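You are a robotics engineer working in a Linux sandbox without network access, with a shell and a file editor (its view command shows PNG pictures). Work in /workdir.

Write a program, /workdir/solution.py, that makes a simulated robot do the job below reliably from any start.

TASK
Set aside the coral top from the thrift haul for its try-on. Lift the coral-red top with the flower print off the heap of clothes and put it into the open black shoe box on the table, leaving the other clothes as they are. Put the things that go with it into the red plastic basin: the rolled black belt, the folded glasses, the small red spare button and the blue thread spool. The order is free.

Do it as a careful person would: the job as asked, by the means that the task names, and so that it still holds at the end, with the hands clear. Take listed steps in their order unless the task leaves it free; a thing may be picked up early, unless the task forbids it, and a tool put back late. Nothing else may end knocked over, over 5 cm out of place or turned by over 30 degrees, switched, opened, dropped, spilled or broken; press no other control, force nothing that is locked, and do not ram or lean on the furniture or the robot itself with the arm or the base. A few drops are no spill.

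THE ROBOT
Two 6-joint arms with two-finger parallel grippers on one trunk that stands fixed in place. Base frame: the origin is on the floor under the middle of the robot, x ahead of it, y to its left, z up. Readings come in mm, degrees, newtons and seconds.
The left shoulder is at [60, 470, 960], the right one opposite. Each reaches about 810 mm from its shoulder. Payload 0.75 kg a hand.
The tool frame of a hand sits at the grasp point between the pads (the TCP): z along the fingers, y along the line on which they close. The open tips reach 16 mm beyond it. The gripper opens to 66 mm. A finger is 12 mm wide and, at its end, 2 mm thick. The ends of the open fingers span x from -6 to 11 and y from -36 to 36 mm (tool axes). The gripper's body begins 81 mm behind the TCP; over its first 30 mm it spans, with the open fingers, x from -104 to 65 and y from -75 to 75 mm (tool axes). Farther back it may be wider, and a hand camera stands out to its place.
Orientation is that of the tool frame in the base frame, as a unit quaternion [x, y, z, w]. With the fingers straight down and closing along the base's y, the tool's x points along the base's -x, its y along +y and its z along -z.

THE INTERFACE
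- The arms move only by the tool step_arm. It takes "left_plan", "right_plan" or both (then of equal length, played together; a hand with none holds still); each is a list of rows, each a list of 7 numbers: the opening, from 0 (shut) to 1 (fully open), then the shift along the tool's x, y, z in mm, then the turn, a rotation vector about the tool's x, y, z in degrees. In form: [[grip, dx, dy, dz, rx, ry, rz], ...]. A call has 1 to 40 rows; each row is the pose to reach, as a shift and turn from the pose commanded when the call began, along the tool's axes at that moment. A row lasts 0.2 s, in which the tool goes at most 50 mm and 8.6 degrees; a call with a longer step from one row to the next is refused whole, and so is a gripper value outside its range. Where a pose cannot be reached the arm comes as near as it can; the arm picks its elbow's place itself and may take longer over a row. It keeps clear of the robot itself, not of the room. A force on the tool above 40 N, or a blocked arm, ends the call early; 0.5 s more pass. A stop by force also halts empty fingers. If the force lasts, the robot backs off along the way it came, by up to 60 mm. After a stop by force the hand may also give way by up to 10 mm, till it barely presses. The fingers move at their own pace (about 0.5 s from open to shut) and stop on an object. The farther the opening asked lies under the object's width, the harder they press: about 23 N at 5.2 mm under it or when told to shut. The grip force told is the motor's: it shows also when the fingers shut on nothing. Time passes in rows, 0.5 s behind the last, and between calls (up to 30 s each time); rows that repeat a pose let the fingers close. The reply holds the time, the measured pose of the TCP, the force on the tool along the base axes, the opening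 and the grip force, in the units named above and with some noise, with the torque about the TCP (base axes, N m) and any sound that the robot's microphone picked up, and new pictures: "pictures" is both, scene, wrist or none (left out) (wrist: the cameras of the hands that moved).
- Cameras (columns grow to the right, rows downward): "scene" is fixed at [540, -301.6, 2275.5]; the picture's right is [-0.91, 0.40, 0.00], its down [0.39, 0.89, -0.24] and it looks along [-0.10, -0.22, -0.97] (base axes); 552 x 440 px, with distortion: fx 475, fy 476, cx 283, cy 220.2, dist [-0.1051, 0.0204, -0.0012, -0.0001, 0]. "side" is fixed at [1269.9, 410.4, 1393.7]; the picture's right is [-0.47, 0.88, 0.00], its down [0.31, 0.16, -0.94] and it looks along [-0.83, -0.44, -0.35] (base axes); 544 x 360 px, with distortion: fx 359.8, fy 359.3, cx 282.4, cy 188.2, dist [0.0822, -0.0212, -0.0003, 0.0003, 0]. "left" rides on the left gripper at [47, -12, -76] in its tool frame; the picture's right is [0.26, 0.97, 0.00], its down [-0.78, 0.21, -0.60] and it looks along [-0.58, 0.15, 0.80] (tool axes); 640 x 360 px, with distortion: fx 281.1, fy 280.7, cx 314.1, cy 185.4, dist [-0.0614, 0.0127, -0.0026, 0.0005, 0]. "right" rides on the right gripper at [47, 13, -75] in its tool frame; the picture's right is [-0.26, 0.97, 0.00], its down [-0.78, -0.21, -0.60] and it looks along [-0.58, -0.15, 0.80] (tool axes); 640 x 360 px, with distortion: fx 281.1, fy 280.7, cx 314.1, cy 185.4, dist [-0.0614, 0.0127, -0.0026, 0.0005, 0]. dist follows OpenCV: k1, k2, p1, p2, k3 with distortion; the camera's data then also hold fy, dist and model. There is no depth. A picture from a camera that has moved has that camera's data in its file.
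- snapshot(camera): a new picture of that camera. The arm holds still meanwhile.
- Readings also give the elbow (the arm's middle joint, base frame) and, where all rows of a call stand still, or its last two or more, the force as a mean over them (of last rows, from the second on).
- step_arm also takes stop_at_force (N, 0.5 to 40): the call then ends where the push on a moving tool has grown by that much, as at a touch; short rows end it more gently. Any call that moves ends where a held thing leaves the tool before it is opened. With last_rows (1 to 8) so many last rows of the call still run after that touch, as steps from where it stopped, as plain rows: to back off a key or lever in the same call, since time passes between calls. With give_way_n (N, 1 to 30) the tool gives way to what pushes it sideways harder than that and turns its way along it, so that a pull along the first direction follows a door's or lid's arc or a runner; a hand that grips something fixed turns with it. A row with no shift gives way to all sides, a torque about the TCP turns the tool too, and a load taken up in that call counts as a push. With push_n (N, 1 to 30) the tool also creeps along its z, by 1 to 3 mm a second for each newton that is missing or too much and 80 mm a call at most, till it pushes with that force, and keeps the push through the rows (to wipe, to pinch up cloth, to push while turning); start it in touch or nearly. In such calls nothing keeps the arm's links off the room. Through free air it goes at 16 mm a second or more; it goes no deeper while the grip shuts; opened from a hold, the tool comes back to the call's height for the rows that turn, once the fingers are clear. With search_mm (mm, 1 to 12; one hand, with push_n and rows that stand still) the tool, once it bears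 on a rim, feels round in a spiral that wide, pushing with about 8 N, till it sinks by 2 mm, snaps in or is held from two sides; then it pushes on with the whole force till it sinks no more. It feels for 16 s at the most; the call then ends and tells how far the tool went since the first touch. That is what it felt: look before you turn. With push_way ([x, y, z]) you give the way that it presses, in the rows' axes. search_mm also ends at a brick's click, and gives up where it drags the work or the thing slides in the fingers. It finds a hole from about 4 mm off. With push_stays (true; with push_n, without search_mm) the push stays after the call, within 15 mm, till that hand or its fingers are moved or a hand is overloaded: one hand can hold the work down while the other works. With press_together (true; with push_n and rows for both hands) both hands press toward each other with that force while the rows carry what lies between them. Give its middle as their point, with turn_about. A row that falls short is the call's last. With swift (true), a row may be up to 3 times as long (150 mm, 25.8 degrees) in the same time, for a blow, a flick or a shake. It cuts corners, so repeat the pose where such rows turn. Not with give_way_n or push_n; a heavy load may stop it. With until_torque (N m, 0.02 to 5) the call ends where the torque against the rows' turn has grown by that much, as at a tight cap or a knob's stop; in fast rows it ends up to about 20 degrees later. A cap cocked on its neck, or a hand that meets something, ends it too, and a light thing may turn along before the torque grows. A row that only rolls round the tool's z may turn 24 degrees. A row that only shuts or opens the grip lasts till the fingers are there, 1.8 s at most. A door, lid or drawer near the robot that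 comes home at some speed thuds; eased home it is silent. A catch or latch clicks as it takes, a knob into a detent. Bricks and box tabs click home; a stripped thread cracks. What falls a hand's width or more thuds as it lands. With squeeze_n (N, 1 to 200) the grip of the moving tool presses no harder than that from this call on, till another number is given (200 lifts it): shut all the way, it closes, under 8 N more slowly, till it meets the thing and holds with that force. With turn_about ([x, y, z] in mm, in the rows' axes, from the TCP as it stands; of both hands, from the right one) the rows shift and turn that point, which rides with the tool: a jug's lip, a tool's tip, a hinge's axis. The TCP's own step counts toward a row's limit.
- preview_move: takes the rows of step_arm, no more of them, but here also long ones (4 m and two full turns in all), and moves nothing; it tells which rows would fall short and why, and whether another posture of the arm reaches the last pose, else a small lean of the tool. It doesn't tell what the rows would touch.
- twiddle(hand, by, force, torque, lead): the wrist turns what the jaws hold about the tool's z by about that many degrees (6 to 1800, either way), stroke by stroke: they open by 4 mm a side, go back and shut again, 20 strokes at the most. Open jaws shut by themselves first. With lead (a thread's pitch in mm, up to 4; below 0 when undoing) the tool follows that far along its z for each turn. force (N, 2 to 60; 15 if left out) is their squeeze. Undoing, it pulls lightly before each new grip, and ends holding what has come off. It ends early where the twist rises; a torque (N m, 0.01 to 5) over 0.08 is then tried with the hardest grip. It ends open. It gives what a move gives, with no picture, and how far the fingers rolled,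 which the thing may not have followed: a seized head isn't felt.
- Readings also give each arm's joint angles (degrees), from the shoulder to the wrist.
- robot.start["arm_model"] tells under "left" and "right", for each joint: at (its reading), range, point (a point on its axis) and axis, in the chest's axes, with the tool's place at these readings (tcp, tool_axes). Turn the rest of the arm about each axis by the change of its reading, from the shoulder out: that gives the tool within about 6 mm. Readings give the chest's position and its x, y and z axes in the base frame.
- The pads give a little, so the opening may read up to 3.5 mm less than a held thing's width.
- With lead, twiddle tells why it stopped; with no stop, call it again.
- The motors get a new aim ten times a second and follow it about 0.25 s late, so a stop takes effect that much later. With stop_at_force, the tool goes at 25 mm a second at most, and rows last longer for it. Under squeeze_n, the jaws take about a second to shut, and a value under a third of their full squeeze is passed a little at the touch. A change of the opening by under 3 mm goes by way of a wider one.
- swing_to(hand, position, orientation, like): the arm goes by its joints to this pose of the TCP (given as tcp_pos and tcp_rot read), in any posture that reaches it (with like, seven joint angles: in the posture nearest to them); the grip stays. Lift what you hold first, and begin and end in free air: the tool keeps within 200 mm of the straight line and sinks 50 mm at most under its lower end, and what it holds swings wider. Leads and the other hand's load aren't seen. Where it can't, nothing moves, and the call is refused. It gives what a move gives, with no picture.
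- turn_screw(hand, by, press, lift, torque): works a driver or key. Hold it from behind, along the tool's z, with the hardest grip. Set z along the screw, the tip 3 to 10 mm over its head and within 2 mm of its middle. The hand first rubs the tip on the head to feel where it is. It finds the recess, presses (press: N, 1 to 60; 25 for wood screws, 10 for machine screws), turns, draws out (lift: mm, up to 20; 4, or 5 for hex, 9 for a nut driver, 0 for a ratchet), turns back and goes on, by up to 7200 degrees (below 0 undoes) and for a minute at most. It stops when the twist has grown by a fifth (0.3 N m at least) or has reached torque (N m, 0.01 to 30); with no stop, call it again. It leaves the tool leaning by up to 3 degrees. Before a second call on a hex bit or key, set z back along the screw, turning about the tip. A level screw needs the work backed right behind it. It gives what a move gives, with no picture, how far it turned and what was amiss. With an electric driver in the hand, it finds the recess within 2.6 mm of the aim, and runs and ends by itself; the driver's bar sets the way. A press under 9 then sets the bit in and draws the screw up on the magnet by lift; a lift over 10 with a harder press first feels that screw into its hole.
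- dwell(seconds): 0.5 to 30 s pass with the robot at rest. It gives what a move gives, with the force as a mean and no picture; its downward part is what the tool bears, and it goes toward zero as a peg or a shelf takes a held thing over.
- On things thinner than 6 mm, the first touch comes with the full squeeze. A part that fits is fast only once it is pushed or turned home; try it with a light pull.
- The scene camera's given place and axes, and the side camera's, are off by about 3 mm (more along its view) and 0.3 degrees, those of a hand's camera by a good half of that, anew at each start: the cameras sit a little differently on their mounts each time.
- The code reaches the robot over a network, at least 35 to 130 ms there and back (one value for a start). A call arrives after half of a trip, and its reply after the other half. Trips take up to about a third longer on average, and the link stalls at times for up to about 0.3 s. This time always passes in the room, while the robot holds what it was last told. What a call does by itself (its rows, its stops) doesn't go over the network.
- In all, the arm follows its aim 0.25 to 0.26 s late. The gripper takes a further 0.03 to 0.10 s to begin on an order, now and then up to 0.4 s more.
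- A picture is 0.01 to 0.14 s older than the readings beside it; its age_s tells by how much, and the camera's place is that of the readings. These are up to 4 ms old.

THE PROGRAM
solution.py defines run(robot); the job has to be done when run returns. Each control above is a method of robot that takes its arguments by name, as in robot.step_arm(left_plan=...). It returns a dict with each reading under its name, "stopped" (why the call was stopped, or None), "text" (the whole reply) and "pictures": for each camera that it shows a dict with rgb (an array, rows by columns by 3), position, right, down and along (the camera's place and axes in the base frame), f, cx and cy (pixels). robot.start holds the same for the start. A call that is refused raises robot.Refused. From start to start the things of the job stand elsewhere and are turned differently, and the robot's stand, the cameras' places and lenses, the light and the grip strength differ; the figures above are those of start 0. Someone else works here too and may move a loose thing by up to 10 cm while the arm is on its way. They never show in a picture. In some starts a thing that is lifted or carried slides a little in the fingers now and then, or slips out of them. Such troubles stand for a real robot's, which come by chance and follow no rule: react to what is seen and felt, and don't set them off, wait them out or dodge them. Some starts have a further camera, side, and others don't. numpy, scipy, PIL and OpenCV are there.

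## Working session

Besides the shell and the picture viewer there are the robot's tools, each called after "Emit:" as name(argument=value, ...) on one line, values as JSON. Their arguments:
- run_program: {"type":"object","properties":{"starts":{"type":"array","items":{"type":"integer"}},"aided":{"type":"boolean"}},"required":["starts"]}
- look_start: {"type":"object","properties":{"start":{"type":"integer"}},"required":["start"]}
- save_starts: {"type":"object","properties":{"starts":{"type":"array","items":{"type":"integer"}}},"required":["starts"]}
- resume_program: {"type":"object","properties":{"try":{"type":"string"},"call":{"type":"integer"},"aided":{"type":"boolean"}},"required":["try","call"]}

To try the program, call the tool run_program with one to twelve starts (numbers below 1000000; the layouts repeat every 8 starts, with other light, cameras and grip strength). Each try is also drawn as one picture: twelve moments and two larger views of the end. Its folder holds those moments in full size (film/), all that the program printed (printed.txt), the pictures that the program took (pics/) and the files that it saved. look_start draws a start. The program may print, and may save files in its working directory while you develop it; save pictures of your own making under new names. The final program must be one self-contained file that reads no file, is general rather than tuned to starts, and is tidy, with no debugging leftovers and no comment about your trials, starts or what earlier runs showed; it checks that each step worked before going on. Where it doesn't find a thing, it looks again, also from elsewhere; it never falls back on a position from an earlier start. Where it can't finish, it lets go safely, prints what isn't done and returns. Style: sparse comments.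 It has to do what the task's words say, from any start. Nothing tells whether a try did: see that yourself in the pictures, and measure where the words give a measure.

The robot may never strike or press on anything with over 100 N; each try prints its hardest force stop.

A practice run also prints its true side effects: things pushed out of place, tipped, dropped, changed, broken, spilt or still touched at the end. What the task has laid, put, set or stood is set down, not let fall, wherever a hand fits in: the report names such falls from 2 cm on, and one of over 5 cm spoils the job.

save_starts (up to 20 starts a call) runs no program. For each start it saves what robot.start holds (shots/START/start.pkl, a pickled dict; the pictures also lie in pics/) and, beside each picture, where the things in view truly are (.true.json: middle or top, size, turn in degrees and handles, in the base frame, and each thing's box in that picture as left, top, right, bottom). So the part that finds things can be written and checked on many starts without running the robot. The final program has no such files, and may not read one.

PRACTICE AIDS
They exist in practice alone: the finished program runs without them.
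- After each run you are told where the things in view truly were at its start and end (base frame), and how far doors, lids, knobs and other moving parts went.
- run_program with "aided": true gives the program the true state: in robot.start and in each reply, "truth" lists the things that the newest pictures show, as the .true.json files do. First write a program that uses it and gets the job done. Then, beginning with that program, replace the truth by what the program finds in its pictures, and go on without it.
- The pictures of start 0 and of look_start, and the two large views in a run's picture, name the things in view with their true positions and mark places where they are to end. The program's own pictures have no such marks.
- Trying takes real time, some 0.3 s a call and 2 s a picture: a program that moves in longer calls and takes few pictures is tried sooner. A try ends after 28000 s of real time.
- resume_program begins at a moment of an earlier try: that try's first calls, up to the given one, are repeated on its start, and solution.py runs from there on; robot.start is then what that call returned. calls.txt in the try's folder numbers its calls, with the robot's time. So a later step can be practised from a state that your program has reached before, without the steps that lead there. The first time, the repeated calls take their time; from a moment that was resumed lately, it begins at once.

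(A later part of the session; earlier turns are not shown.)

```bash
cd /workdir && cat src/e_job.py
```

```text
# ---------------------------------------------------------------- the job

SMALL = ('button', 'belt', 'spool', 'glasses')
SQUEEZE = {'button': 7, 'belt': 200, 'spool': 20, 'glasses': 12}
SAG, SHUT = 16.0, 2.8


class Job:
    def __init__(self, robot):
        self.robot = robot
        self.troubles = (Trouble, robot.Refused)
        self.arms = [Arm(robot, side) for side in ('left', 'right')]
        self.outward, self.way = 0.0, 1.0
        self.scene_shift = np.zeros(3)
        self.basin = self.box = self.top = self.heap = self.fruit = None
        self.lying, self.contents = {}, {}
        self.held = self.load = None
        self.tried, self.flap, self.boxed = [], None, False

    # -- finding things

    def scene(self):
        view = View(self.robot.snapshot(camera='scene')['pictures']['scene'])
        for arm in self.arms:
            arm.hide_from(view)
        view.tone, view.eye = view.table_tone(), view.eye + self.scene_shift
        return view

    def without_vessels(self, views):
        hulls = [self.basin.points(self.basin.body())] + ([self.box.points(np.vstack([BOX_CORNERS, self.box.body()]))] if self.box else [])
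        return [view.without(hulls, 3) for view in views]

    def without_reds(self, views):
        hulls = [self.basin.points(self.basin.body())] + ([] if self.fruit is None else [np.vstack([self.fruit + 40 * UP, self.fruit - 40 * UP])])
        return [view.without(hulls, 5) for view in views]

    def spot_top(self, view):
        top = find_top(self.without_reds([view]), at_height(self.basin.place, TABLE + 100), 1200, least=15000)
        self.top = self.top if top is None else top

    def spot_large_things(self, view):
        """Looks for basin, box and top where they aren't known yet, and tells whether all are now."""
        self.basin = self.basin or search([view], 'basin', np.array([500.0, 0, 0]), 1300, step=1.5)
        if self.basin:
            self.box = self.box or search([view], 'box', self.basin.place, 800, step=1.5)
            if self.top is None:
                self.spot_top(view)
        return self.basin and self.box and self.top is not None

    def get_bearings(self):
        """Finds the large things from above, else with the arms swung aside, else from the hands; and chooses the arm."""
        found, views = self.spot_large_things(self.scene()), []
        for swing in (50, -30, 10):
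            if not found:
                for arm in self.arms:
                    arm.travel([[swing * np.sign(arm.shoulder[1]), 330, 1100, 0, -15, 0]], pictures='wrist')
                    views.append(arm.view())
                found = self.spot_large_things(self.scene())
        for view in views:
            view.tone = view.table_tone()
            found = found or self.spot_large_things(view)
        if not self.basin:
            raise Trouble('the basin is nowhere to be seen')
        self.arm = min(self.arms, key=lambda arm: apart(arm.shoulder, self.basin.place))
        self.outward = bearing(self.basin.place - self.arm.shoulder)
        crowded = self.box.place if self.box else self.arm.shoulder * [1, 0, 1]
        self.way = np.sign(wrap(self.outward - bearing((crowded if self.top is None else middle_of(self.top)) - self.arm.shoulder)))

    def station(self, angle, radius, height, lean=0, spin=0):
        """Polar coordinates of a place to look from, with the angle counted from the basin toward the free table."""
        return [self.outward + self.way * angle, radius, TABLE + height, 0, -lean, self.way * spin]

    def sweep(self, stations):
        replies = []
        for station in stations:
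            self.arm.travel([self.station(*station)], pictures='wrist')
            replies.append(self.arm.reply)
        return replies

    def look_over(self, stations):
        self.arm.opening = FULL_GAP
        self.move(*self.arm.from_polar(self.station(*stations[0])))
        return [self.arm.view(reply) for reply in self.sweep(stations)]

    def survey(self):
        """Looks over the free table, which also tells how the arm's readings are off."""
        replies = self.sweep([(angle, 330, 270) for angle in (0, 15, 30, 45)])
        scene = self.scene()
        self.box = search([scene], 'box', self.basin.place, 800, step=1.5) or self.box
        self.spot_top(scene)
        self.heap = None if self.top is None else middle_of(self.top)
        self.fruit = find_fruit(self.without_vessels([scene])[0], self.basin.place, self.heap)
        for aside in (0, 10, 20):
            replies += self.sweep([(38 + aside, 440, 210, -15, 25), (30 + aside, 400, 200, 20), (25 + aside, 540, 200, 12, -20),
                                   (15 + aside, 470, 210, -15, -25), (aside, 480, 240)])
            ties = self.arm.calibrate(replies)
            dbg('cal', ties, self.arm.error, self.arm.mount)
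            if ties > 120:
                break
        else:
            raise Trouble("the hand's pictures do not agree with each other")
        views = [self.arm.view(reply) for reply in replies]
        from_above, from_near = locate([scene], 'basin', self.basin.place, 50, 1.5), locate(views, 'basin', self.basin.place, 50)
        dbg('basin', from_above.place, from_above.score, from_near.place, from_near.score, from_near.seen)
        if min(from_above.score, from_near.score) > GOOD['basin'][0]:
            self.scene_shift = from_near.place - from_above.place
            scene.eye = scene.eye + self.scene_shift
        self.basin = from_near if from_near.score > GOOD['basin'][0] else from_above
        if self.box:
            self.box = locate([scene, *views], 'box', self.box.place + self.scene_shift, 20, 1.5)
            dbg('box', self.box.place, self.box.yaw, self.box.score)
        self.lying = {name: self.spot(views, name) for name in SMALL}

    def in_the_open(self, place):
        return (180 < apart(place, self.arm.shoulder) < 800 and apart(place, self.basin.place) > BASIN_FLOOR + 8
                and (self.fruit is None or apart(place, self.fruit).min() > 45)
                and (self.heap is None or apart(place, self.heap) > 280)
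                and not (self.box and (abs((place - self.box.place) @ turn('z', self.box.yaw)) < BOX_CORNERS[0])[:2].all()))

    def spot(self, views, name, tried=()):
        centre = self.arm.shoulder + 450 * heading(self.outward + 25 * self.way)
        thing = search(self.without_vessels(views), name, centre, 520, lambda place: self.in_the_open(place) and all(apart(place, p) > 60 for p in tried))
        dbg('spot', name, thing and (thing.place, thing.yaw, thing.shape.pose, thing.score, thing.seen))
        return thing

    def hunt(self, name, tried):
        """Looks for a thing over the whole table within reach, and last from above; but not at the places tried."""
        for stations in ([(angle, 330, 270) for angle in (0, 15, 30, 45)],
                         [(angle, 480, 250) for angle in (60, 45, 30, 15, 0, -15)],
                         [(angle, 260, 230, -15) for angle in (-15, 10, 35, 60, 80)]):
            thing = self.spot(self.look_over(stations), name, tried)
            if thing:
                return thing
        return self.spot([self.scene()], name, tried)

    def views_of(self, place, height, offsets):
        """Pictures of a place from an upright hand that stands back from it toward the shoulder, and aside."""
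        arm, views = self.arm, []
        for back, aside in offsets:
            radius = np.clip(apart(place, arm.shoulder) - back, 220, 555)
            p, R = arm.from_polar([bearing(place - arm.shoulder) + np.degrees(aside / radius), radius, TABLE + height, 0, 0, 0])
            self.move(p + UP * max(self.ground().rise(carried(p, R, self.outline()), 18) + SAG, 0), R, pictures='wrist')
            views.append(arm.view(load=self.load))
        return views

    def inspect(self, name, hunts=3):
        """A close look at a thing, wherever it has got to."""
        thing, tried = self.lying.get(name), []
        for _ in range(6):
            if not thing and len(tried) < hunts:
                thing = self.hunt(name, tried)
                tried += [thing.place] if thing else []
            if not thing:
                break
            views = self.views_of(thing.place, 145, [(85, 20), (25, -20)])
            self.follow_vessels(views)
            views = self.without_vessels(views)
            for other, known in self.lying.items():
                if known and other != name:
                    self.lying[other] = self.follow(views, other, known)
            fit = locate(views, name, thing.place, 125)
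            dbg('inspect', name, fit.place, fit.yaw, fit.shape.pose, fit.score, fit.seen)
            if fit.score < GOOD[name][0] or fit.seen < 0.5 or not self.in_the_open(fit.place):
                thing = None
            elif apart(fit.place, thing.place) > 25:
                thing = fit
            else:
                self.lying[name] = with_buckle(views, fit) if name == 'belt' else fit
                return self.lying[name], views
        self.lying[name] = None
        raise Trouble('it is nowhere to be seen')

    def confirm(self, thing, views, span):
        """Makes sure that a thing is still at its place, if the views show that place."""
        there, best = (slide(views, thing.shape, thing.place, within, [thing.yaw], 1.0) for within in (4, span))
        dbg('check', best.place - thing.place, best.score, there.seen, span)
        if there.seen > 0.4 and (best.score < 0.35 * thing.score or apart(best.place, thing.place) > 12):
            raise Trouble('it has moved')

    def follow(self, views, name, known):
        """Where a thing that may lie in the way is now, as far as the views tell."""
        still = slide(views, known.shape, known.place, 10, [known.yaw], 1.0)
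        if still.seen < 0.8 or still.score > GOOD[name][0] * 0.8:
            return known
        fit = locate(views, name, known.place, 110)
        return fit if fit.score > GOOD[name][0] and self.in_the_open(fit.place) else known

    def follow_box(self, views):
        still = slide(views, self.box.shape, self.box.place, 9, [self.box.yaw], 1.5)
        dbg('box still', still.place - self.box.place, still.score, still.seen)
        if still.seen > 0.8 and still.score < 1.5 * GOOD['box'][0]:
            fit = locate(views, 'box', self.box.place, 130, 1.5)
            dbg('box anew', fit.place - self.box.place, fit.score, fit.seen)
            if fit.seen > 0.8 and fit.score > max(GOOD['box'][0], still.score + 0.12):
                self.box = fit

    def follow_vessels(self, views):
        """Makes sure of where box and basin stand. Tells whether the arm had to go and look, which it avoids with a load."""
        views = [self.scene(), *views]
        if self.box:
            self.follow_box(views[:1])
        still = slide(views, self.basin.shape, self.basin.place, 12, [0], 1.0)
        dbg('basin still', still.place - self.basin.place, still.score, still.seen)
        exact = still.score > GOOD['basin'][0] and apart(still.place, self.basin.place) < (6 if still.seen > 0.8 else 9)
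        if exact or (self.held and still.score > 0.8 * GOOD['basin'][0]):
            return False
        fit = locate(views, 'basin', self.basin.place, 130, 1.5)
        near = fit.place if fit.score > GOOD['basin'][0] else self.basin.place
        fit = locate(self.views_of(near, 230, [(190, 60), (190, -60)]) + [self.scene()], 'basin', near, 130)
        dbg('basin anew', fit.place - self.basin.place, fit.score, fit.seen)
        if fit.score < GOOD['basin'][0]:
            raise Trouble('the basin is no longer to be seen')
        shift = fit.place - self.basin.place
        if length(shift) > 4:
            self.contents = {name: replace(thing, place=thing.place + shift) for name, thing in self.contents.items()}
            self.basin = fit
        return True

    # -- moving among things

    def ground(self, without=None):
        ground = Ground(self.arm.shoulder)
        ground.add_basin(self.basin.place)
        if self.box:
            ground.add_box(self.box)
        if self.heap is not None and without != 'top':
            ground.add(at_height(self.heap, 0) + ring(230, TABLE + 125))
        if self.fruit is not None:
            ground.add(self.fruit + 60 * UP)
            ground.add(at_height(self.fruit.mean(0), 0) + ring(152, TABLE + 122))
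        for name, thing in [*self.lying.items(), *self.contents.items()]:
            if thing and name != without:
                ground.add_thing(name, thing)
        return ground

    def outline(self):
        points = hand_points(self.arm.opening if self.load is None else self.arm.gap)
        return points if self.load is None else np.vstack([points, self.load])

    def move(self, p, R, drop=0.0, pace=42.0, **options):
        """Travels to a pose by the way that need go least high, and comes down on it by at least drop."""
        arm, ground = self.arm, self.ground()
        if not arm.aim_known:
            arm.regain_aim()
        start, end = arm.polar(*arm.pose()), arm.polar(p, R)
        first, last, ways = start.copy(), end.copy(), []
        first[2] = last[2] = TABLE + 140
        for detour, between in ((0, []), (8, [np.r_[first[0], last[1:]]]), (8, [np.r_[last[0], first[1:]]])):
            way = [first, *between, last]
            poses = [arm.from_polar(first)] + [pose for a, b in zip(way, way[1:]) for pose in arm.leg(a, b, 15)]
            over = first[2] + ground.rise(carried(*map(np.array, zip(*poses)), self.outline()), 18).max() + SAG + 6
            ways.append((max(over, end[2] + drop) + detour, detour, way))
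        cost, detour, way = min(ways, key=lambda way: way[0])
        way = np.array(way)
        way[:, 2] = cost - detour
        way[0, 2] = max(way[0, 2], start[2])
        arm.travel([*way, end], pace, **options)

    def carry(self, p, R):
        """Takes a load to a pose, and keeps it low until it has to climb over something."""
        arm, ground = self.arm, self.ground()
        if not arm.aim_known:
            arm.regain_aim()
        start, end, ways = arm.polar(*arm.pose()), arm.polar(p, R), []
        for way in ([start, end], [start, np.r_[start[0], end[1:]], end], [start, np.r_[end[0], start[1:]], end]):
            stations = np.vstack([np.linspace(a, b, len(arm.leg(a, b, 15)) + 1) for a, b in zip(way, way[1:])])
            points = carried(*map(np.array, zip(*map(arm.from_polar, stations))), self.outline())
            rise = np.r_[ground.rise(points[:-3], 18), ground.rise(points[-3:], 10)]
            stations[:, 2] = arch(np.r_[start[2], stations[:, 2] + rise + SAG + 6, end[2]])[1:-1]
            ways.append(stations)
        stations = min(ways, key=lambda stations: np.square(stations[:, 2] - TABLE).sum())
        arm.lead([arm.within_reach(q) for q in (stations[0], *stations, stations[-1], end)], 30)

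    def lower(self, p, R, step=12.0):
        """Goes straight down to a pose in short steps. Returns how far above it the hand was held up."""
< truncated lines 278-305 >
    def attempt(self, step, name):
        try:
            return step(name)
        except self.troubles as trouble:
            print(f'{name}: {trouble}')
            dbg(f'{name}: {trouble}')
        for _ in range(3):
            with suppress(*self.troubles):
                return self.recover(name)

    # -- the small things

    def release_for(self, name, thing, grips):
        spots = spots_in_basin(name, thing, self.basin.place, self.contents, self.outward)
        cost, i, release = best_release(self.arm, self.ground(without=name), thing, grips, spots)
        dbg('plan', name, 'pick', grips.cost[i], self.arm.polar(*grips[i].on(thing.place, thing.yaw)), 'total', cost, 'release', release.place - self.basin.place, self.arm.polar(*grips[i].on(release.place, release.yaw)))
        if not np.isfinite(cost) or release.place[2] > BASIN_RIM_Z - 10:
            raise Trouble('there is no way to set it down in the basin')
        return grips[[i]], release

    def choose_grip(self, name, thing):
        grips = grips_for(name, thing)
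        grips.cost = pick_costs(self.arm, self.ground(without=name), thing, grips)
        order = np.argsort(grips.cost)
        order = order[grips.cost[order] < BLOCKED]
        if not len(order):
            raise Trouble('the hand has no way to it')
        if name == 'button' or not grips.firm[order[0]]:
            return grips[order[:1]]
        order = order[grips.firm[order]]
        leans = grips.R[order, 2, 0].round(2)
        few = np.concatenate([order[leans == lean][:24] for lean in np.unique(leans)])
        return self.release_for(name, thing, grips[few])[0]

    def pick(self, name):
        arm = self.arm
        arm.opening = FULL_GAP
        thing, views = self.inspect(name)
        grip = self.choose_grip(name, thing)
        p, R = grip[0].on(thing.place, thing.yaw)
        arm.opening = grip.opening
        self.move(at_height(p, TABLE + thing.body()[:, 2].max() + TIP + 30), R, drop=40, pictures='wrist')
        last = self.without_vessels([arm.view()])
        self.confirm(thing, last, 24)
        thing = replace(thing, place=slide(views + last, thing.shape, thing.place, 6, [thing.yaw], 1.0).place)
        p, R = grip[0].on(thing.place, thing.yaw)
        if name == 'button':
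            self.feel_for(p, R, grip)
        elif self.lower(p, R) > (11 if name == 'belt' else 7):
            raise Trouble('the fingers came down on it')
        else:
            self.confirm(thing, self.without_vessels([arm.look()]), 8)
        miss = arm.pose()[0] - p
        dbg('at grip', miss)
        peek(self, 'before grip', name)
        arm.grip(0, squeeze_n=SQUEEZE[name])
        peek(self, 'gripped', name)
        if not grip.firm[0] and self.drag(name, thing, grip):
            return
        self.check_hold(0.55 * grip.width, min(1.2 * grip.width + 2, grip.opening - 4))
        grip.p[0] += (miss - R[:, 1] * (miss @ R[:, 1])) @ turn('z', thing.yaw)
        if name == 'belt' and thing.shape.pose == 'flat':
            grip.p[0, :2] *= (BELT_OUTER - arm.gap / 2) / length(grip.p[0, :2])
        self.held, self.load, self.lying[name] = (thing, grip), (thing.body() - grip.p[0]) @ grip.R[0], None
        arm.rise(45)
        peek(self, 'lifted', name)
        self.check_hold()

    def feel_for(self, p, R, grip):
        """Closes on a flat thing to just under its width, and does so again from lower down if the fingers miss its edge."""
        arm, held_up = self.arm, self.lower(p + 6 * UP, R)
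        for _ in range(2):
            if held_up or self.touch_table(p):
                raise Trouble('the fingers met something beside it')
            arm.opening = grip.width - 0.7
            with suppress(Trouble):
                arm.play([arm.aim], squeeze_n=200)
                if arm.gap > grip.width - 0.5:
                    return
            arm.grip(grip.opening)
        raise Trouble('the fingers do not feel it')

    def touch_table(self, p):
        """Lowers the fingertips until they just meet the table. Tells whether something else stopped them sooner."""
        arm, gap, lags = self.arm, self.arm.gap, []
        for _ in range(8):
            lags.append(arm.reading()[0][2] - arm.aim[0][2])
            height, held_up = arm.pose()[0][2] - p[2], lags[-1] - min(lags)
            if held_up > (2.2 if height < 0.8 else 4 if height < 5 else 6) or (height < 5 and abs(arm.gap - gap) > 0.35):
                break
            arm.play([(arm.aim[0] - 2.5 * UP, arm.aim[1])] * 2)
        dbg('touch', arm.pose()[0] - p)
        return height > 7

    def drag(self, name, thing, grip):
        """Draws a thing away from what keeps the hand from a firm grip. Tells whether there was a way to."""
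        arm, (p, R) = self.arm, self.arm.pose()
        self.check_hold()
        shift = way_out(arm, self.ground(without=name), name, thing, *grip[0].on(thing.place, thing.yaw))
        dbg('shift', shift)
        if shift is None:
            return False
        arm.lead([(p + step, R) for step in ([4 * UP, shift + 4 * UP] if name == 'button' else [shift + UP])], 6)
        self.lower(p + shift + UP, R)
        peek(self, 'dragged', name)
        arm.grip(grip.opening)
        self.lying[name] = replace(thing, place=thing.place + shift)
        arm.rise(60, 10)
        return True

    def set_down(self, name):
        arm, (thing, grips) = self.arm, self.held
        grips = grips.tipped(np.arange(-40, 41, 5)) if name == 'button' else grips
        for look in (True, True, False):
            grip, release = self.release_for(name, thing, grips)
            p, R = grip[0].on(release.place, release.yaw)
            self.carry(p + (BASIN_RIM_Z + SAG + 8 - release.place[2]) * UP, R)
            self.check_hold()
            if not (look and self.follow_vessels([arm.look(self.load)])):
                break
        arm.lead([(p + max(BASIN_FLOOR_Z + 66 - release.place[2], 24) * UP, R)])
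        self.check_hold()
        short = self.lower(p, R)
        dbg('release', arm.pose()[0] - p, short, release.place)
        peek(self, 'down', name, 'basin')
        self.held = self.load = None
        self.contents[name] = replace(release, place=at_height(release.place + arm.pose()[0] - p, BASIN_FLOOR_Z + short))
        arm.grip(max(grip.parting, arm.gap + 8))
        arm.rise(75, 10)
        peek(self, 'left', name, 'basin')

    def put_back(self, name):
        thing, grip = self.held
        p, R = grip[0].on(thing.place, thing.yaw)
        with suppress(*self.troubles):
            self.move(p + 50 * UP, R)
            self.lower(p, R)
        self.held, self.load, self.lying[name] = None, None, thing
        self.arm.grip(grip.opening)
        self.arm.rise(75, 10)

    def check_table(self, _):
        """Looks over the table once more: what still lies there is not in the basin."""
        views = self.look_over([(angle, 380, 270) for angle in (0, 15, 30, 45)])
        self.lying = {name: self.spot(views, name) for name in SMALL}
        for name in list(self.contents):
            with suppress(Trouble):
                self.inspect(name, hunts=0)
                del self.contents[name]

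    def fill_basin(self):
        """Brings each small thing over; one that is hard to get is tried again when the others are out of its way."""
        for _ in range(3):
            for name in np.repeat(SMALL, 4).tolist():
                if name not in self.contents:
                    self.attempt(self.pick, name)
                for step in (self.set_down, self.set_down, self.set_down, self.put_back):
                    if self.held:
                        self.attempt(step, name)
            self.attempt(self.check_table, 'table')
            if len(self.contents) == len(SMALL):
                break

    # -- the top

    def inspect_top(self):
        """Finds the top's height and outline from close by."""
        arm, views = self.arm, []
        middle = middle_of(self.top)
        radius = np.clip(apart(middle, arm.shoulder) - 190, 220, 530)
        for aside, out in ((60, 0), (-60, 0), (0, 40)):
            self.move(*arm.from_polar([bearing(middle - arm.shoulder) + np.degrees(aside / radius), radius + out, TABLE + 310, 0, -20, 0]), pictures='wrist')
            views += self.without_reds([arm.view()])
        height, score = print_height(views, middle, 70)
        top = find_top(views, at_height(middle, height - 12), 300, 2.0)
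        dbg('top', middle, height, score, None if top is None else middle_of(top))
        if top is None or score < 0.3:
            raise Trouble('it is not where it was seen')
        self.top = top

    def take_top(self, name):
        arm = self.arm
        arm.opening = FULL_GAP
        self.inspect_top()
        p, R, inward = grip_on_top(arm, self.ground(without=name), self.top, self.box, self.tried)
        dbg('grip on top', p, arm.polar(p, R), inward)
        self.move(p - 115 * R[:, 2], R, pictures='wrist')
        near = find_top(self.without_reds([arm.view()]), at_height(p, self.top[0, 2]), 220, 1.5, 2000)
        edge = np.zeros((0, 3)) if near is None else along_outline(near, 2) - p
        shift = min(edge[abs(edge @ np.cross(UP, inward)) < 35] @ inward + TOP_BITE, default=np.inf)
        dbg('edge shift', shift)
        self.tried.append(p)
        if abs(shift) > 28:
            raise Trouble('its edge is not where it was seen')
        p = p + shift * inward
        arm.lead([(p + 62 * UP, R)])
        arm.lead([(p + 35 * UP, R), (p, R)], 12)
        dbg('plunged', (arm.pose()[0] - p) @ inward, (arm.pose()[0] - p)[2])
        arm.grip(0, squeeze_n=200)
        self.check_hold()
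        self.held = (p, R, np.sign(inward @ R[:, 1]))
        over = arm.polar(at_height(0.7 * middle_of(self.top) + 0.3 * self.box.place, BOX_RIM_Z + self.hang()), R)
        over[1] = min(over[1], 560)
        arm.travel([arm.leaning(arm.polar(*arm.pose()) + [0, 0, 130, 0, 0, 0]), arm.leaning(over)], 35)
        peek(self, 'lifted', 'top')
        self.check_hold()

    def hang(self):
        """How far the top may hang below the hand: held by its outer layer alone, it opens out."""
        return 310 if self.arm.gap > TOP_LAYERS else 420

    def along_box(self, yaw):
        """An upright hand, turned by yaw or half a turn more against the box, whichever is nearer."""
        spin = self.arm.polar(*self.arm.pose())[5]
        return min((hand_frame(self.box.yaw + yaw + flip) for flip in (0, 180)), key=lambda R: abs(self.arm.polar(self.box.place, R)[5] - spin))

    def lay_top(self, _):
        """Lets the top's lower end down by one long wall of the box, and lays the rest over toward the other."""
        arm = self.arm
        self.follow_box([self.scene()])
        here, R = arm.polar(*arm.pose()), self.along_box(0)
        high, touching, low = (arm.leaning(arm.polar(at_height(self.box.place + offset * self.held[2] * R[:, 1], z), R))
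                               for offset, z in ((-10, BOX_RIM_Z + self.hang()), (15, BOX_FLOOR_Z + self.hang() - 50), (-18, BOX_FLOOR_Z + 65)))
        arm.travel([arm.leaning(np.r_[here[:2], high[2], here[3:]])] * int(here[2] < high[2] - 30) + [high], 30)
        peek(self, 'over', 'top', 'box')
        self.check_hold()
        arm.travel([touching, low], 25)
        peek(self, 'down', 'top', 'box')
        self.held = None
        arm.grip(45)
        arm.rise(130, 25)
        peek(self, 'left', 'top', 'box')

    def put_top_back(self, _):
        p, R, _ = self.held
        with suppress(*self.troubles):
            self.arm.travel([self.arm.leaning(self.arm.polar(p + height * UP, R)) for height in (self.hang(), 20)], 25)
        self.held = None
        self.arm.grip(FULL_GAP)
        self.arm.rise(130, 25)

    def tuck_in(self, _):
        """Pinches the top inside the rim that a flap of it lies over, and draws it up and over to the box's other side."""
        arm, R = self.arm, self.along_box(90)
        pinch, far = self.box.points(np.array([[1, 1, 0], [-0.7, -0.4, 0]]) * self.flap) + [[0, 0, 58], [0, 0, 80]]
        arm.opening = FULL_GAP
        self.move(at_height(pinch, BOX_RIM_Z + 70), R)
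        arm.lead([(pinch, R)], 12)
        arm.grip(0, squeeze_n=200)
        peek(self, 'pinched', 'top', 'box')
        arm.lead([(at_height(0.7 * pinch + 0.3 * far, BOX_RIM_Z + 20), R), (at_height(far, BOX_RIM_Z + 100), R), (far, R)], 25)
        arm.grip(45)
        arm.rise(130, 25)
        peek(self, 'tucked', 'top', 'box')

    def check_box(self, _):
        """Looks from the hand and from above whether coral shows inside the box's rim, and nowhere beyond it."""
        self.arm.opening, self.flap = FULL_GAP, None
        views = self.views_of(self.box.place, 330, [(60, 0)])
        self.move(*self.arm.from_polar(self.station(40, 350, 300)))
        views = self.without_reds([*views, self.scene()])
        self.follow_box(views[1:])
        inside, outside = (max(cells, key=len) for cells in zip(*(coral_at(self.box, view) for view in views)))
        dbg('boxed', [[len(cells) for cells in coral_at(self.box, view)] for view in views])
        if len(inside) < 700:
            self.spot_top(views[1])
        elif len(outside) > 15:
            within = inside[(abs(inside) < BOX_CORNERS[0] - [70, 38, -np.inf]).all(1)]
            self.flap = min(within, key=lambda cell: apart(cell, outside.mean(0)), default=None)
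            dbg('flap', outside.mean(0), self.flap)
        else:
            self.boxed = True

    def fill_box(self):
        for station in ((45, 330, 270), (80, 260, 300)):
            if not self.box or self.top is None:
                self.spot_large_things(*self.look_over([station]))
                self.spot_large_things(self.scene())
        if not self.box or self.top is None:
            raise Trouble(f"the {'top' if self.box else 'box'} is nowhere to be seen")
        self.spot_top(self.scene())
        for _ in range(7):
            beyond = length(along_outline(self.top, 10) - self.arm.shoulder).min() - self.arm.span
            if beyond > 0:
                raise Trouble(f'the top lies {beyond:.0f} mm beyond the reach of the arm')
            self.attempt(self.take_top if self.flap is None else self.tuck_in, 'top')
            for step in (self.lay_top, self.lay_top, self.lay_top, self.put_top_back):
                if self.held:
                    self.attempt(step, 'top')
            self.attempt(self.check_box, 'top')
            if self.boxed:
                break

    def report(self):
        undone = [f'the {name} into the basin' for name in SMALL if name not in self.contents] + ['the top into the box'] * (not self.boxed)
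        print('Not done: ' + ', '.join(undone) + '.' if undone else 'Done.')


def run(robot):
    job = Job(robot)
    try:
        job.get_bearings()
        job.survey()
        job.fill_basin()
        job.fill_box()
    except job.troubles as trouble:
        print(trouble)
    job.report()
```

```bash
cd /workdir && sed -n 274,308p src/e_job.py
```

```text
        arm.lead([arm.within_reach(q) for q in (stations[0], *stations, stations[-1], end)], 30)

    def lower(self, p, R, step=12.0):
        """Goes straight down to a pose in short steps. Returns how far above it the hand was held up."""
        arm, balks = self.arm, 0
        while (height := arm.pose()[0][2] - p[2]) > 2 and balks < 2:
            down = min(height / np.ceil(height / step), 6 if balks else step)
            arm.lead([(p + (height - down) * UP, R)], 7)
            balks = balks + 1 if p[2] + height - arm.pose()[0][2] < 0.4 * down else 0
            balks += 2 * (arm.upward_force > 15)
        return height if height > 2 else 0.0

    def check_hold(self, least=SHUT, most=FULL_GAP):
        if not least < self.arm.gap < most:
            raise Trouble('it is not in the fingers')

    def recover(self, name):
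        """After a mishap: notes what has left the fingers, frees them, and rises."""
        arm = self.arm
        if self.held and (arm.gap < SHUT or 'left the tool' in arm.reply['text']):
            place = arm.pose()[0]
            if name in SMALL and apart(place, self.basin.place) < BASIN_RIM - 15:
                self.contents[name], self.lying[name] = replace(self.held[0], place=at_height(place, BASIN_FLOOR_Z)), None
            elif name in SMALL:
                self.lying[name] = replace(self.held[0], place=at_height(place, TABLE))
            self.held = self.load = None
        if not self.held and arm.opening < arm.gap + 3:
            arm.grip(max(arm.gap + 14, 30))
        if not arm.aim_known:
            arm.regain_aim()
        arm.rise(max(TABLE + (130 if name in SMALL else 220) - arm.pose()[0][2], 10))

    def attempt(self, step, name):
        try:
            return step(name)
```

```bash
cd /workdir && cat src/d_plan.py
```

```text
# ---------------------------------------------------------------- planning

BLOCKED = 1000


class Ground:
    """A map of how high things stand on the table."""
    STEP, CELLS = 2.0, 480

    def __init__(self, centre):
        self.origin = centre[:2] - self.STEP * self.CELLS
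        self.maps = {0: np.full((2 * self.CELLS,) * 2, TABLE, np.float32)}

    def mask(self, points):
        cells = np.round(16 * (points[:, :2] - self.origin) / self.STEP).astype(np.int32)
        return cv2.fillConvexPoly(np.zeros(self.maps[0].shape, np.uint8), cv2.convexHull(cells), 1, shift=4) > 0

    def add(self, points, hole=None):
        mask = self.mask(points) if hole is None else self.mask(points) & ~self.mask(hole)
        self.maps[0][mask] = np.maximum(self.maps[0][mask], points[:, 2].max())

    def add_thing(self, name, thing):
        for line in thing.tail:
            self.add(thing.points(line + 2 * UP))
        hole = thing.points(ring(BELT_HOLE + 1, 0)) if name == 'belt' and thing.shape.pose == 'flat' else None
        self.add(thing.points(replace(thing, tail=()).body()), hole)

    def add_box(self, box):
        outer, inner = (box.points(BOX_CORNERS + margin * np.sign(BOX_CORNERS) + (BOX_RIM_Z - TABLE + 2) * UP) for margin in (6, -9))
        self.add(outer, inner)

    def add_basin(self, place):
        x, y = (self.origin[i] + self.STEP * np.arange(2 * self.CELLS) - place[i] for i in (0, 1))
        r = np.hypot(x, y[:, None])
        inside = r < BASIN_RIM + 2
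        self.maps[0][inside] = np.interp(r[inside], [BASIN_FLOOR, BASIN_RIM - 2], [BASIN_FLOOR_Z, BASIN_RIM_Z])

    def rise(self, points, margin):
        """How far each set of points must go up to clear everything by margin sideways."""
        if margin not in self.maps:
            self.maps[margin] = cv2.dilate(self.maps[0], disc(margin / self.STEP))
        cells = np.clip(np.round((points[..., :2] - self.origin) / self.STEP), 0, 2 * self.CELLS - 1).astype(int)
        return (self.maps[margin][cells[..., 1], cells[..., 0]] - points[..., 2]).max(-1)


@dataclass
class Grips:
    """Poses of the hand in a thing's own axes, what speaks against each, and whether it will bear lifting."""
    p: np.ndarray
    R: np.ndarray
    cost: np.ndarray
    firm: np.ndarray
    width: float
    opening: float
    parting: float

    def __getitem__(self, i):
        return replace(self, p=self.p[i], R=self.R[i], cost=self.cost[i], firm=self.firm[i])

    def on(self, place, yaw):
        spin = turn('z', yaw)
        return place + (spin @ self.p[..., None])[..., 0], spin @ self.R

    def tipped(self, angles):
        """The first grip, with hand and thing tipped together by each angle about the line on which the fingers close."""
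        tip = Rot.from_rotvec(np.outer(angles, self.R[0, :, 1]), degrees=True).as_matrix()
        lift = np.outer(self.width / 2 * abs(np.sin(np.radians(angles))), UP)
        return replace(self, p=tip @ self.p[0] + lift, R=tip @ self.R[0], cost=0.15 * np.abs(angles), firm=self.firm[[0] * len(angles)])


def grips_for(name, thing):
    """The ways to take a thing; with its width, and the openings for taking it and for letting go."""
    pose, around, sides = thing.shape.pose, np.arange(0, 360, 15), [0]
    if name == 'button':
        spots, gaps, sides = [([0, 0, 0], yaw) for yaw in range(0, 360, 5 if pose == 'flat' else 180)], (21, 33, 29), [0, -4, 4]
    elif name == 'spool' and pose == 'flat':
        spots, gaps = [([0, 0, 33], yaw) for yaw in around], (25, 48, 35)
    elif name == 'spool':
        spots, gaps, sides = [([0, 0, 14], yaw) for yaw in (0, 180)], (25, 48, 35), [0, -12, 12, -24, 24]
    elif name == 'belt' and pose == 'flat':
        spots, gaps = [(29 * heading(a) + 29 * UP, a + flip) for a in around[3:-2] for flip in (90, -90)], (33, 52, 44)
    elif name == 'belt':
        spots, gaps, sides = [([0, 0, 70], yaw) for yaw in (90, -90)], (38, 62, 50), [0, -10, 10]
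    else:
        spots, gaps = [([0, y, 19], yaw) for y in (0, -8, 8) for yaw in (0, 180)], (42, 66, 62)
        sides = [0, -6, 6, -12, 12, -18, 18, -25, 25]
    rows = [(*point, yaw, lean, side) for point, yaw in spots for lean in range(-25, 51, 5) for side in sides]
    *point, yaw, lean, side = np.array(rows, float).T
    R = hand_frame(yaw, lean, side)
    pad = np.tile([2.5, 0, TIP - 10], (len(R), 1))
    cost, firm = 0.15 * abs(lean) + 0.3 * abs(side), np.full(len(R), True)
    if name == 'button':
        pad[:, 0], pad[:, 2] = 3.2 + np.clip(0.22 * lean, -5.6, 5.6), TIP
        cost = np.maximum(0.8 * lean, -1.6 * lean) + (2 + 0.2 * abs(lean)) * abs(side)
        # Leaning fingers hold a flat button by their corners alone.
        firm = (pose != 'flat') | ((-5 <= lean) & (lean <= 10) & (side == 0))
    elif name == 'glasses':
        # Glasses stay put in fingers that slant like the lenses, and roll out of fingers that slant the other way.
        slant = R[:, 1, 2]
        cost = 0.15 * abs(lean) + 60 * abs(slant + (0.27 if pose == 'flat' else 0))
        firm = (point[1] == 0) & (slant < 0.15) & (slant > (-0.35 if pose == 'flat' else -0.15))
    grips = Grips(np.transpose(point) - np.einsum('njk,nk->nj', R, pad), R, cost + 40 * ~firm, firm, *gaps)
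    lowest = carried(grips.p, R, hand_points(grips.opening))[..., 2].min(-1)
    grips.p[:, 2] += -lowest if name == 'button' else np.maximum(5 - lowest, 0)
    return grips


def arch(heights):
    """The lowest row of heights that is over each of these a step early and late, climbs gently, and has no dip."""
    steps = np.arange(len(heights))
    heights = (heights - 20 * np.maximum(abs(steps - steps[:, None]) - 1, 0)).max(1)
    return np.minimum(np.maximum.accumulate(heights), np.maximum.accumulate(heights[::-1])[::-1])


def strain(arm, p, R, climb):
    """What speaks against poses that are entered from climb above: infinite where the arm can't take them."""
    slack = np.minimum(arm.slack(p, R), arm.slack(p + climb * UP, R))
    return np.where(slack > 0, 0.4 * np.maximum(12 - slack, 0), np.inf)


def crowding(ground, points):
    """What speaks against sets of points for their nearness to things."""
    return sum(weight * (ground.rise(points, margin) > 0.5) for margin, weight in ((2, BLOCKED), (6, 12), (10, 6), (18, 3)))


def pick_costs(arm, ground, thing, grips):
    p, R = grips.on(thing.place, thing.yaw)
    hand = carried(p, R, hand_points(grips.opening))
    return grips.cost + strain(arm, p, R, 70) + crowding(ground, hand) + 1.5 * (1 + (R[..., 0] * heading(bearing(p - arm.shoulder))).sum(-1))


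def way_out(arm, ground, name, thing, p, R):
    """The clear shift along the table that best frees a thing, held at a pose, for a firm grip; or None."""
    grips = grips_for(name, thing)
    points = np.vstack([thing.points(thing.body()), carried(p, R, hand_points(grips.opening))]) + 3 * UP
    angles = np.arange(0, 360, 10) if name == 'button' else bearing(-np.sign(R[2, 1]) * R[:, 1]) + np.arange(-50, 51, 25)
    best, least = None, BLOCKED
    for distance, angle in product(range(45, 121, 15), angles):
        shift = distance * heading(angle)
        crowded = crowding(ground, points + np.linspace(0.1, 1, 10)[:, None, None] * shift)
        cost = 0.15 * distance + strain(arm, p + shift, R, 60) + crowded.max() + crowded.mean()
        if cost < least:
            cost += pick_costs(arm, ground, replace(thing, place=thing.place + shift), grips[grips.firm]).min()
        if cost < least:
            best, least = shift, cost
    return best


def spots_in_basin(name, thing, basin, contents, outward):
    """Places and turns for a thing in the basin. The belt goes to one side, the glasses onto it, the rest beside it."""
    turns, belt = np.arange(0, 360, 10), contents.get('belt')
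    if name == 'belt' and thing.shape.pose == 'flat':
        rows = [(*-22 * heading(outward + a)[:2], outward + a + 55 * s, 0.1 * abs(abs(wrap(a)) - 90)) for a in turns for s in (1, -1)]
    elif name == 'glasses' and belt and belt.shape.pose == 'flat':
        rows = [(*share * (belt.place - basin)[:2], yaw, 3 * (1 - share)) for share in (0.7, 0.45, 0.2) for yaw in turns]
    else:
        rows = [(x, y, yaw, 0.05 * abs(np.hypot(x, y) - 40)) for x in range(-48, 49, 4) for y in range(-48, 49, 4) for yaw in turns if np.hypot(x, y) < 50]
    rows = np.array(rows, float)
    return at_height(basin, BASIN_FLOOR_Z) + rows[:, :3] * [1, 1, 0], rows[:, 2], rows[:, 3]


def best_release(arm, ground, thing, grips, spots):
    """The grip and the spot that go best together: their cost, the grip's index, and the thing as it is let go."""
    places, yaws, costs = spots
    rests = np.maximum(ground.rise(carried(places, turn('z', yaws), thing.body()), 2), 0)
    costs = costs + sum(0.1 * np.maximum(ground.rise(carried(places, turn('z', yaws), thing.body()), margin) - rests, 0) for margin in (6, 10))
    order = np.argsort(rests + costs)
    keep = np.concatenate([order[yaws[order] == yaw][:12] for yaw in np.unique(yaws)])
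    g, s = (a.ravel() for a in np.meshgrid(np.arange(len(grips.p)), keep))
    p, R = grips[g].on(places[s], yaws[s])
    total = grips.cost[g] + costs[s] + strain(arm, p, R, 75)
    few = np.argsort(total + rests[s])[:2500]
    g, s, p, R, total = g[few], s[few], p[few], R[few], total[few]
    hand = carried(p, R, hand_points(grips.parting))
    rise = np.maximum(rests[s], ground.rise(hand, 2))
    total = total + rise + np.maximum(rise - rests[s] - 14, 0) + sum(0.15 * np.maximum(ground.rise(hand, margin) - rise, 0) for margin in (6, 10, 14))
    i = total.argmin()
    return total[i], g[i], replace(thing, place=places[s[i]] + rise[i] * UP, yaw=yaws[s[i]])


def grip_on_top(arm, ground, outline, box, tried):
    """A pose that straddles the top's edge, one finger beside it and one on it; and the way in from that edge.

    An edge that runs along the box is preferred, since the top will hang flat beneath it."""
    edge = along_outline(outline, 10)
    chords = np.roll(edge, -4, 0) - np.roll(edge, 4, 0)
    along = chords / length(chords)[:, None]
    inward = np.cross(UP, along)
    cost = (2 * (80 - length(chords)) + 0.2 * abs(((edge - middle_of(outline)) * along).sum(-1))
            + 50 * abs(inward @ heading(box.yaw)) + sum(10 * (apart(edge, place) < 25) for place in tried))
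    i, flip, lean, side = np.array(list(product(range(len(edge)), (0, 180), range(0, 50, 5), (0, -12, 12, -24, 24)))).T
    p, R = edge[i] + TOP_BITE * inward[i], hand_frame(bearing(along[i]) + flip, lean, side)
    p[:, 2] = max(p[0, 2] - TOP_DEPTH, TABLE + 24)
    cost = cost[i] + 0.3 * lean + abs(side) + strain(arm, p, R, 65) + 5 * (1 + (R[..., 0] * heading(bearing(p - arm.shoulder))).sum(-1))
    for k in np.argsort(cost)[:np.isfinite(cost).sum()]:
        if ground.rise(carried(p[k], R[k], np.vstack([hand_points(gap) for gap in (FULL_GAP, 40, 15)])), 2) <= 0:
            return p[k], R[k], inward[i[k]]
    raise Trouble('the hand has no way to it')
```

```bash
cd /workdir && cat src/c_arm.py
```

```text
# ---------------------------------------------------------------- the arm

def divided(poses, distance, angle):
    """The steps from the first pose through the others, none longer than distance or angle."""
    steps = []
    for (p0, R0), (p1, R1) in zip(poses, poses[1:]):
        spin = Rot.from_matrix(R0.T @ R1).as_rotvec(degrees=True)
        n = int(max(length(p1 - p0) / distance, length(spin) / angle)) + 1
        steps += [(p0 + (p1 - p0) * k / n, R0 @ Rot.from_rotvec(spin * k / n, degrees=True).as_matrix()) for k in range(1, n + 1)]
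    return steps


class Arm:
    """One arm. Its methods take true poses; the readings are corrected by what calibrate() found."""

    def __init__(self, robot, side):
        self.robot, self.side, self.reply = robot, side, robot.start
        model = robot.start['arm_model'][side]
        joints = np.array([*np.array(model['point'])[[1, 3, 5]], model['tcp']], float)
        self.shoulder = joints[0] + robot.start['chest position']
        self.upper, self.fore, self.hand = length(np.diff(joints, axis=0))
        self.span = self.upper + self.fore + self.hand + TIP
        self.error, self.mount = np.zeros(5), np.zeros(3)
        self.datum = self.joints(*self.from_polar([0, 480, TABLE + 60, 0, 0, 0]))
        self.aim = self.reading()
        self.aim_known = True
        self.opening = FULL_GAP
        self.tone = None

    def reading(self, reply=None):
        reply = reply or self.reply
        return np.array(reply[self.side + '_tcp_pos'], float), Rot.from_quat(reply[self.side + '_tcp_rot']).as_matrix()

    @property
    def gap(self):
        return self.reply[self.side + '_finger_gap']

    @property
    def upward_force(self):
        return self.reply[self.side + '_wrist_force'][2]

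    def joints(self, p, R):
        """The six joint angles for poses; shoulder, elbow and wrist bend downward."""
        d = p - self.hand * R[..., 2] - self.shoulder
        far = length(d)
        elbow = np.arccos(np.clip((far ** 2 - self.upper ** 2 - self.fore ** 2) / (2 * self.upper * self.fore), -1, 1))
        dip = -np.arcsin(d[..., 2] / far) - np.arctan2(self.fore * np.sin(elbow), self.upper + self.fore * np.cos(elbow))
        W = turn('y', -np.degrees(dip + elbow)) @ turn('z', -bearing(d)) @ R @ turn('y', -90.0)
        wrist = np.arctan2(W[..., 1, 0], -W[..., 2, 0]), np.arccos(np.clip(W[..., 0, 0], -1, 1)), np.arctan2(W[..., 0, 1], W[..., 0, 2])
        return np.degrees(np.stack([np.arctan2(d[..., 1], d[..., 0]), dip, elbow, *wrist], -1))

    def frame(self, q):
        upper = turn('z', q[..., 0]) @ turn('y', q[..., 1])
        fore = upper @ turn('y', q[..., 2])
        R = fore @ turn('x', q[..., 3]) @ turn('y', q[..., 4]) @ turn('x', q[..., 5]) @ turn('y', 90.0)
        return self.shoulder + self.upper * upper[..., 0] + self.fore * fore[..., 0] + self.hand * R[..., 2], R

    def base_shift(self, error):
        return self.frame(self.datum)[0] - self.frame(self.datum + np.r_[0, error])[0]

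    def as_true(self, p, R, error=None):
        error = self.error if error is None else error
        p, R = self.frame(self.joints(p, R) + np.r_[0, error])
        return p + self.base_shift(error), R

    def joints_for(self, p, R):
        """What the joints read when the hand truly is at a pose."""
        return self.joints(p - self.base_shift(self.error), R) - np.r_[0, self.error]

    def pose(self):
        return self.as_true(*self.reading())

    def slack(self, p, R):
        """How many degrees poses lie inside the arm's limits."""
        q = self.joints_for(p, R)[..., 1:]
        return np.minimum(q - [-105, 20, -80, 16, -160], [-11, 143, 80, 120, 160] - q).min(-1)

    def view(self, reply=None, load=None):
        reply = reply or self.reply
        view, (p, R) = View(reply['pictures'][self.side]), self.reading(reply)
        view.eye, gap = view.eye + R @ self.mount, reply[self.side + '_finger_gap']
        roots = np.mgrid[-30:25:12j, gap / 2:gap / 2 + 50:12j, -74:-45:4j].reshape(3, -1).T
        for sign in (1, -1):
            view.hide(p + finger_points(gap, sign, 40) @ R.T, 7)
            view.hide(p + roots * [1, sign, 1] @ R.T, 7)
        if load is not None:
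            view.hide(p + load @ R.T, 12)
        true_p, true_R = self.as_true(p, R)
        view.eye, view.axes, view.tone = true_p + (view.eye - p) @ R @ true_R.T, view.axes @ R @ true_R.T, self.tone
        return view

    def look(self, load=None):
        self.reply = {**self.reply, 'pictures': self.robot.snapshot(camera=self.side)['pictures']}
        return self.view(load=load)

    def hide_from(self, view):
        p, R = self.reading()
        joints = self.shoulder, np.array(self.reply[self.side + '_elbow']), p - self.hand * R[:, 2]
        ball = np.vstack([ring(55, 0, 8), 55 * UP, -55 * UP])
        for a, b in zip(joints, joints[1:]):
            view.hide(np.vstack([a + ball, b + ball]), 2)
        view.hide(p + hand_points(FULL_GAP) @ R.T, 3)

    def play(self, aims, **options):
        """Leads the commanded pose through aims."""
        steps = divided([self.aim, *aims], 49, 8.5)
        for first in range(0, len(steps), 40):
            chunk, (p0, R0) = steps[first:first + 40], self.aim
            rows = [[float(x) for x in (self.opening / FULL_GAP, *R0.T @ (p - p0), *Rot.from_matrix(R0.T @ R).as_rotvec(degrees=True))] for p, R in chunk]
            self.reply = self.robot.step_arm(**{self.side + '_plan': rows}, **options)
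            self.aim = chunk[-1]
            self.aim_known &= 'out of reach' not in self.reply['text']
            if self.reply['stopped']:
                self.aim, self.aim_known = self.reading(), False
                raise Trouble(self.reply['stopped'])

    def lead(self, poses, pace=15.0, **options):
        """Takes the hand through poses. The command runs ahead of each joint by what friction will hold it back."""
        last = self.joints(*self.reading())
        lag, aims = wrap(last - self.joints(*self.aim)), []
        for p, R in divided([self.pose(), *poses], pace, 7.5):
            q, reach = self.joints_for(p, R), apart(p - 0.7 * self.hand * R[:, 2], self.shoulder)
            step = wrap(q - last)
            rising, falling = np.array([[-0.1, reach / 400 - 1.3, -0.5, 0, 0, -0.2], [0.1, reach / 150 - 0.9, 0.3, 0.4, 0.45, 0.2]])
            gain = np.where(step > 0, rising, falling) - lag
            reverses = (lag - (rising + falling) / 2) * step > 0
            change = np.where(reverses, gain * 0.85 * (abs(step) > 0.15), gain * np.minimum(abs(step) / 15, 1))
            lag = lag + change
            aims += [self.frame(last - lag)] * int(abs(change).max() > 0.8) + [self.frame(q - lag)]
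            last = q
        self.play(aims + aims[-1:] * (3 if 'pictures' in options else 1), **options)

    def grip(self, opening, **options):
        """Sets the fingers; a jolt that stops them on the way is followed by a second try."""
        self.opening = float(np.clip(opening, 1.3, FULL_GAP))
        try:
            self.play([self.aim], **options)
        except Trouble:
            self.play([self.aim], **options)

    def polar(self, p, R):
        """A pose as bearing, radius and height about the shoulder, then tilt and spin as seen along that bearing."""
        d = p - self.shoulder
        local = turn('z', -bearing(d)) @ R
        axis = np.cross(-UP, local[:, 2])
        tilt = axis / max(length(axis), 1e-9) * np.degrees(np.arccos(np.clip(-local[2, 2], -1, 1)))
        flat = Rot.from_rotvec(-tilt, degrees=True).apply(-local[:, 0])
        return np.array([bearing(d), np.hypot(d[0], d[1]), p[2], tilt[0], tilt[1], bearing(flat)])

    def from_polar(self, q):
        R = turn('z', q[0]) @ Rot.from_rotvec([q[3], q[4], 0], degrees=True).as_matrix() @ hand_frame(q[5])
        return at_height(self.shoulder + q[1] * heading(q[0]), q[2]), R

    def within_reach(self, q):
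        """The pose for polar coordinates, drawn in toward the shoulder if the arm is too short for it."""
        p, R = self.from_polar(q)
        while self.joints_for(p, R)[2] < 16 and apart(p, self.shoulder) > 200:
            p = p - heading(q[0])
        return p, R

    def leaning(self, q):
        """Polar coordinates with the hand leaned outward as far as the arm needs to get there."""
        options = q - np.outer(np.arange(0, 61, 3), np.eye(6)[4])
        return max(options, key=lambda option: min(self.slack(*self.from_polar(option)), 14))

    def leg(self, a, b, pace=42.0):
        d = abs(b - a)
        n = int(np.ceil(1.05 * max(np.hypot(np.radians(d[0]) * max(a[1], b[1]), np.hypot(d[1], d[2])) / pace, (d[0] + length(d[3:])) / 7.5)))
        return [self.within_reach(q) for q in np.linspace(a, b, n + 1)[1:]]

    def travel(self, stations, pace=42.0, **options):
        """Goes round the shoulder through polar stations, with a short halt at each."""
        poses = []
        for a, b in zip([self.polar(*self.pose()), *stations], stations):
            leg = self.leg(np.array(a, float), np.array(b, float), pace)
            poses += leg + leg[-1:]
        self.lead(poses[:-1] or [self.pose()], pace, **options)

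    def rise(self, height, pace=15.0, **options):
        self.travel([self.polar(*self.pose()) + [0, 0, height, 0, 0, 0]], pace, **options)

    def regain_aim(self):
        """Rises into free air, where a swing sets the commanded pose anew."""
        self.rise(np.clip(TABLE + 200 - self.pose()[0][2], 5, 130))
        p, R = self.within_reach(self.polar(*self.reading()) + [0, -8, 15, 0, 0, 0])
        self.reply = self.robot.swing_to(hand=self.side, position=p.tolist(), orientation=Rot.from_matrix(R).as_quat().tolist(),
                                         like=list(self.reply[self.side + '_joint angles']))
        self.aim_known = not self.reply['stopped']
        self.aim = (p, R) if self.aim_known else self.reading()

    def find_mount(self, replies):
        """Finds how far the camera sits from its given place, by the outline of the open fingertips in its pictures."""
        view, (p, R) = View(replies[0]['pictures'][self.side]), self.reading(replies[0])
        shade = np.percentile([reply['pictures'][self.side]['rgb'].mean(-1) for reply in replies], 70, axis=0)
        shade = cv2.GaussianBlur(np.log(shade + 4).astype(np.float32), (0, 0), 0.8)
        outline = np.vstack([np.linspace(a, b, 10)[1:-1] for a, b in zip(TIP_OUTLINE, TIP_OUTLINE[1:])]) + [0, FULL_GAP / 2, 0]
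        outward, mount = np.repeat([[1, 0.6, 0], [0, 0, 1], [-1, 0, 0]], 8, 0), np.zeros(3)
        for step, width in ((1, 1.2), (0.15, 0.5)):
            mounts = mount + step * np.array(list(product(range(-7, 8), repeat=3))) * [1, 1, 2] @ view.axes @ R
            contrast = 0
            for finger, sign in product((1, -1), repeat=2):
                uv = view.pixels(p + ((outline + sign * width * outward) * [1, finger, 1] - mounts[:, None]) @ R.T)
                contrast = contrast + sign * cv2.remap(shade, uv.astype(np.float32), None, cv2.INTER_LINEAR).mean(1) / 2
            mount = mounts[contrast.argmax()]
        self.mount = mount * (contrast.max() > 0.2)

    def calibrate(self, replies):
        """Finds the joints' offsets at which the table's grain agrees between pictures. Returns how many points agree."""
        self.find_mount(replies)
        self.tone = np.median([self.view(reply).table_tone() for reply in replies], 0)
        p, R = (np.array(part) for part in zip(*map(self.reading, replies)))
        raw = [View(reply['pictures'][self.side]) for reply in replies]
        mounts, sights = np.einsum('nj,njk->nk', [v.eye for v in raw] - p, R) + self.mount, [v.axes for v in raw] @ R
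        centre = at_height((p - 80 * R[..., 0]).mean(0), TABLE)

        def misfit(error, first, second, rays, others):
            true_p, true_R = self.as_true(p, R, error)
            eyes, axes = true_p + np.einsum('njk,nk->nj', true_R, mounts), sights @ np.swapaxes(true_R, 1, 2)
            d = np.einsum('nj,njk->nk', rays, axes[first])
            q = np.einsum('njk,nk->nj', axes[second], eyes[first] + d * (TABLE - eyes[first, 2:]) / d[:, 2:] - eyes[second])
            return np.r_[raw[0].lens[0, 0] * (q[:, :2] / q[:, 2:] - others[:, :2] / others[:, 2:]).ravel(), np.tile(error * PRIOR, 100)]

        for span in (20, 10, 4):
            views = [self.view(reply) for reply in replies]
            grains = [grain(view, centre) for view in views]
            ties = [(i, j, views[i].axes @ (centre + here - views[i].eye), views[j].axes @ (centre + there - views[j].eye))
                    for i, j in np.ndindex(len(views), len(views)) if i != j for here, there in tie_points(grains[i], grains[j], span)]
            if len(ties) < 20:
                return 0
            ties = [np.array(column) for column in zip(*ties)]
            self.error = least_squares(misfit, self.error, loss='soft_l1', f_scale=span / 12, args=ties).x
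        return int((abs(misfit(self.error, *ties)[:2 * len(ties[0])]) < 0.6).sum()) // 2


TIP_OUTLINE = np.array([[11.3, 7.2, 2], [8.5, 0, TIP], [-1.5, 0, TIP], [-4.2, 0, 2]])
PRIOR = np.array([0.6, 0.6, 0.02, 0.02, 0.02])
GRAIN_STEP, GRAIN_CELLS = 1.5, 260


def grain(view, centre):
    """The fine pattern of the bare table, and where it is seen."""
    colours, seen = view.plan(centre, GRAIN_CELLS, GRAIN_STEP)
    smooth = cv2.GaussianBlur(colours, (0, 0), 1)
    bare = (smooth.max(-1) - smooth.min(-1) < 0.25) & (smooth.mean(-1) > -0.6) & (smooth.mean(-1) < 0.3)
    bare = cv2.erode(bare * seen, disc(3))
    shade = smooth.mean(-1)
    return (shade - cv2.GaussianBlur(shade * bare, (0, 0), 5) / (cv2.GaussianBlur(bare, (0, 0), 5) + 1e-4)) * bare, bare


def tie_points(first, second, span, half=16):
    (a, a_seen), (b, b_seen) = first, second
    cells = range(half + span, len(a) - half - span, 22)
    for i in cells:
        for j in cells:
            patch = np.s_[i - half:i + half, j - half:j + half]
            if a_seen[i, j] and b_seen[i, j] and a_seen[patch].mean() > 0.85 and b_seen[patch].mean() > 0.7:
                fit = cv2.matchTemplate(b[i - half - span:i + half + span, j - half - span:j + half + span], a[patch], cv2.TM_CCOEFF_NORMED)
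                row, col = np.unravel_index(fit.argmax(), fit.shape)
                if fit[row, col] > 0.6 and 0 < row < 2 * span and 0 < col < 2 * span:
                    here = np.array([j - GRAIN_CELLS, i - GRAIN_CELLS, 0])
                    yield GRAIN_STEP * here, GRAIN_STEP * (here + [summit(fit[row], col) - span, summit(fit[:, col], row) - span, 0])
```

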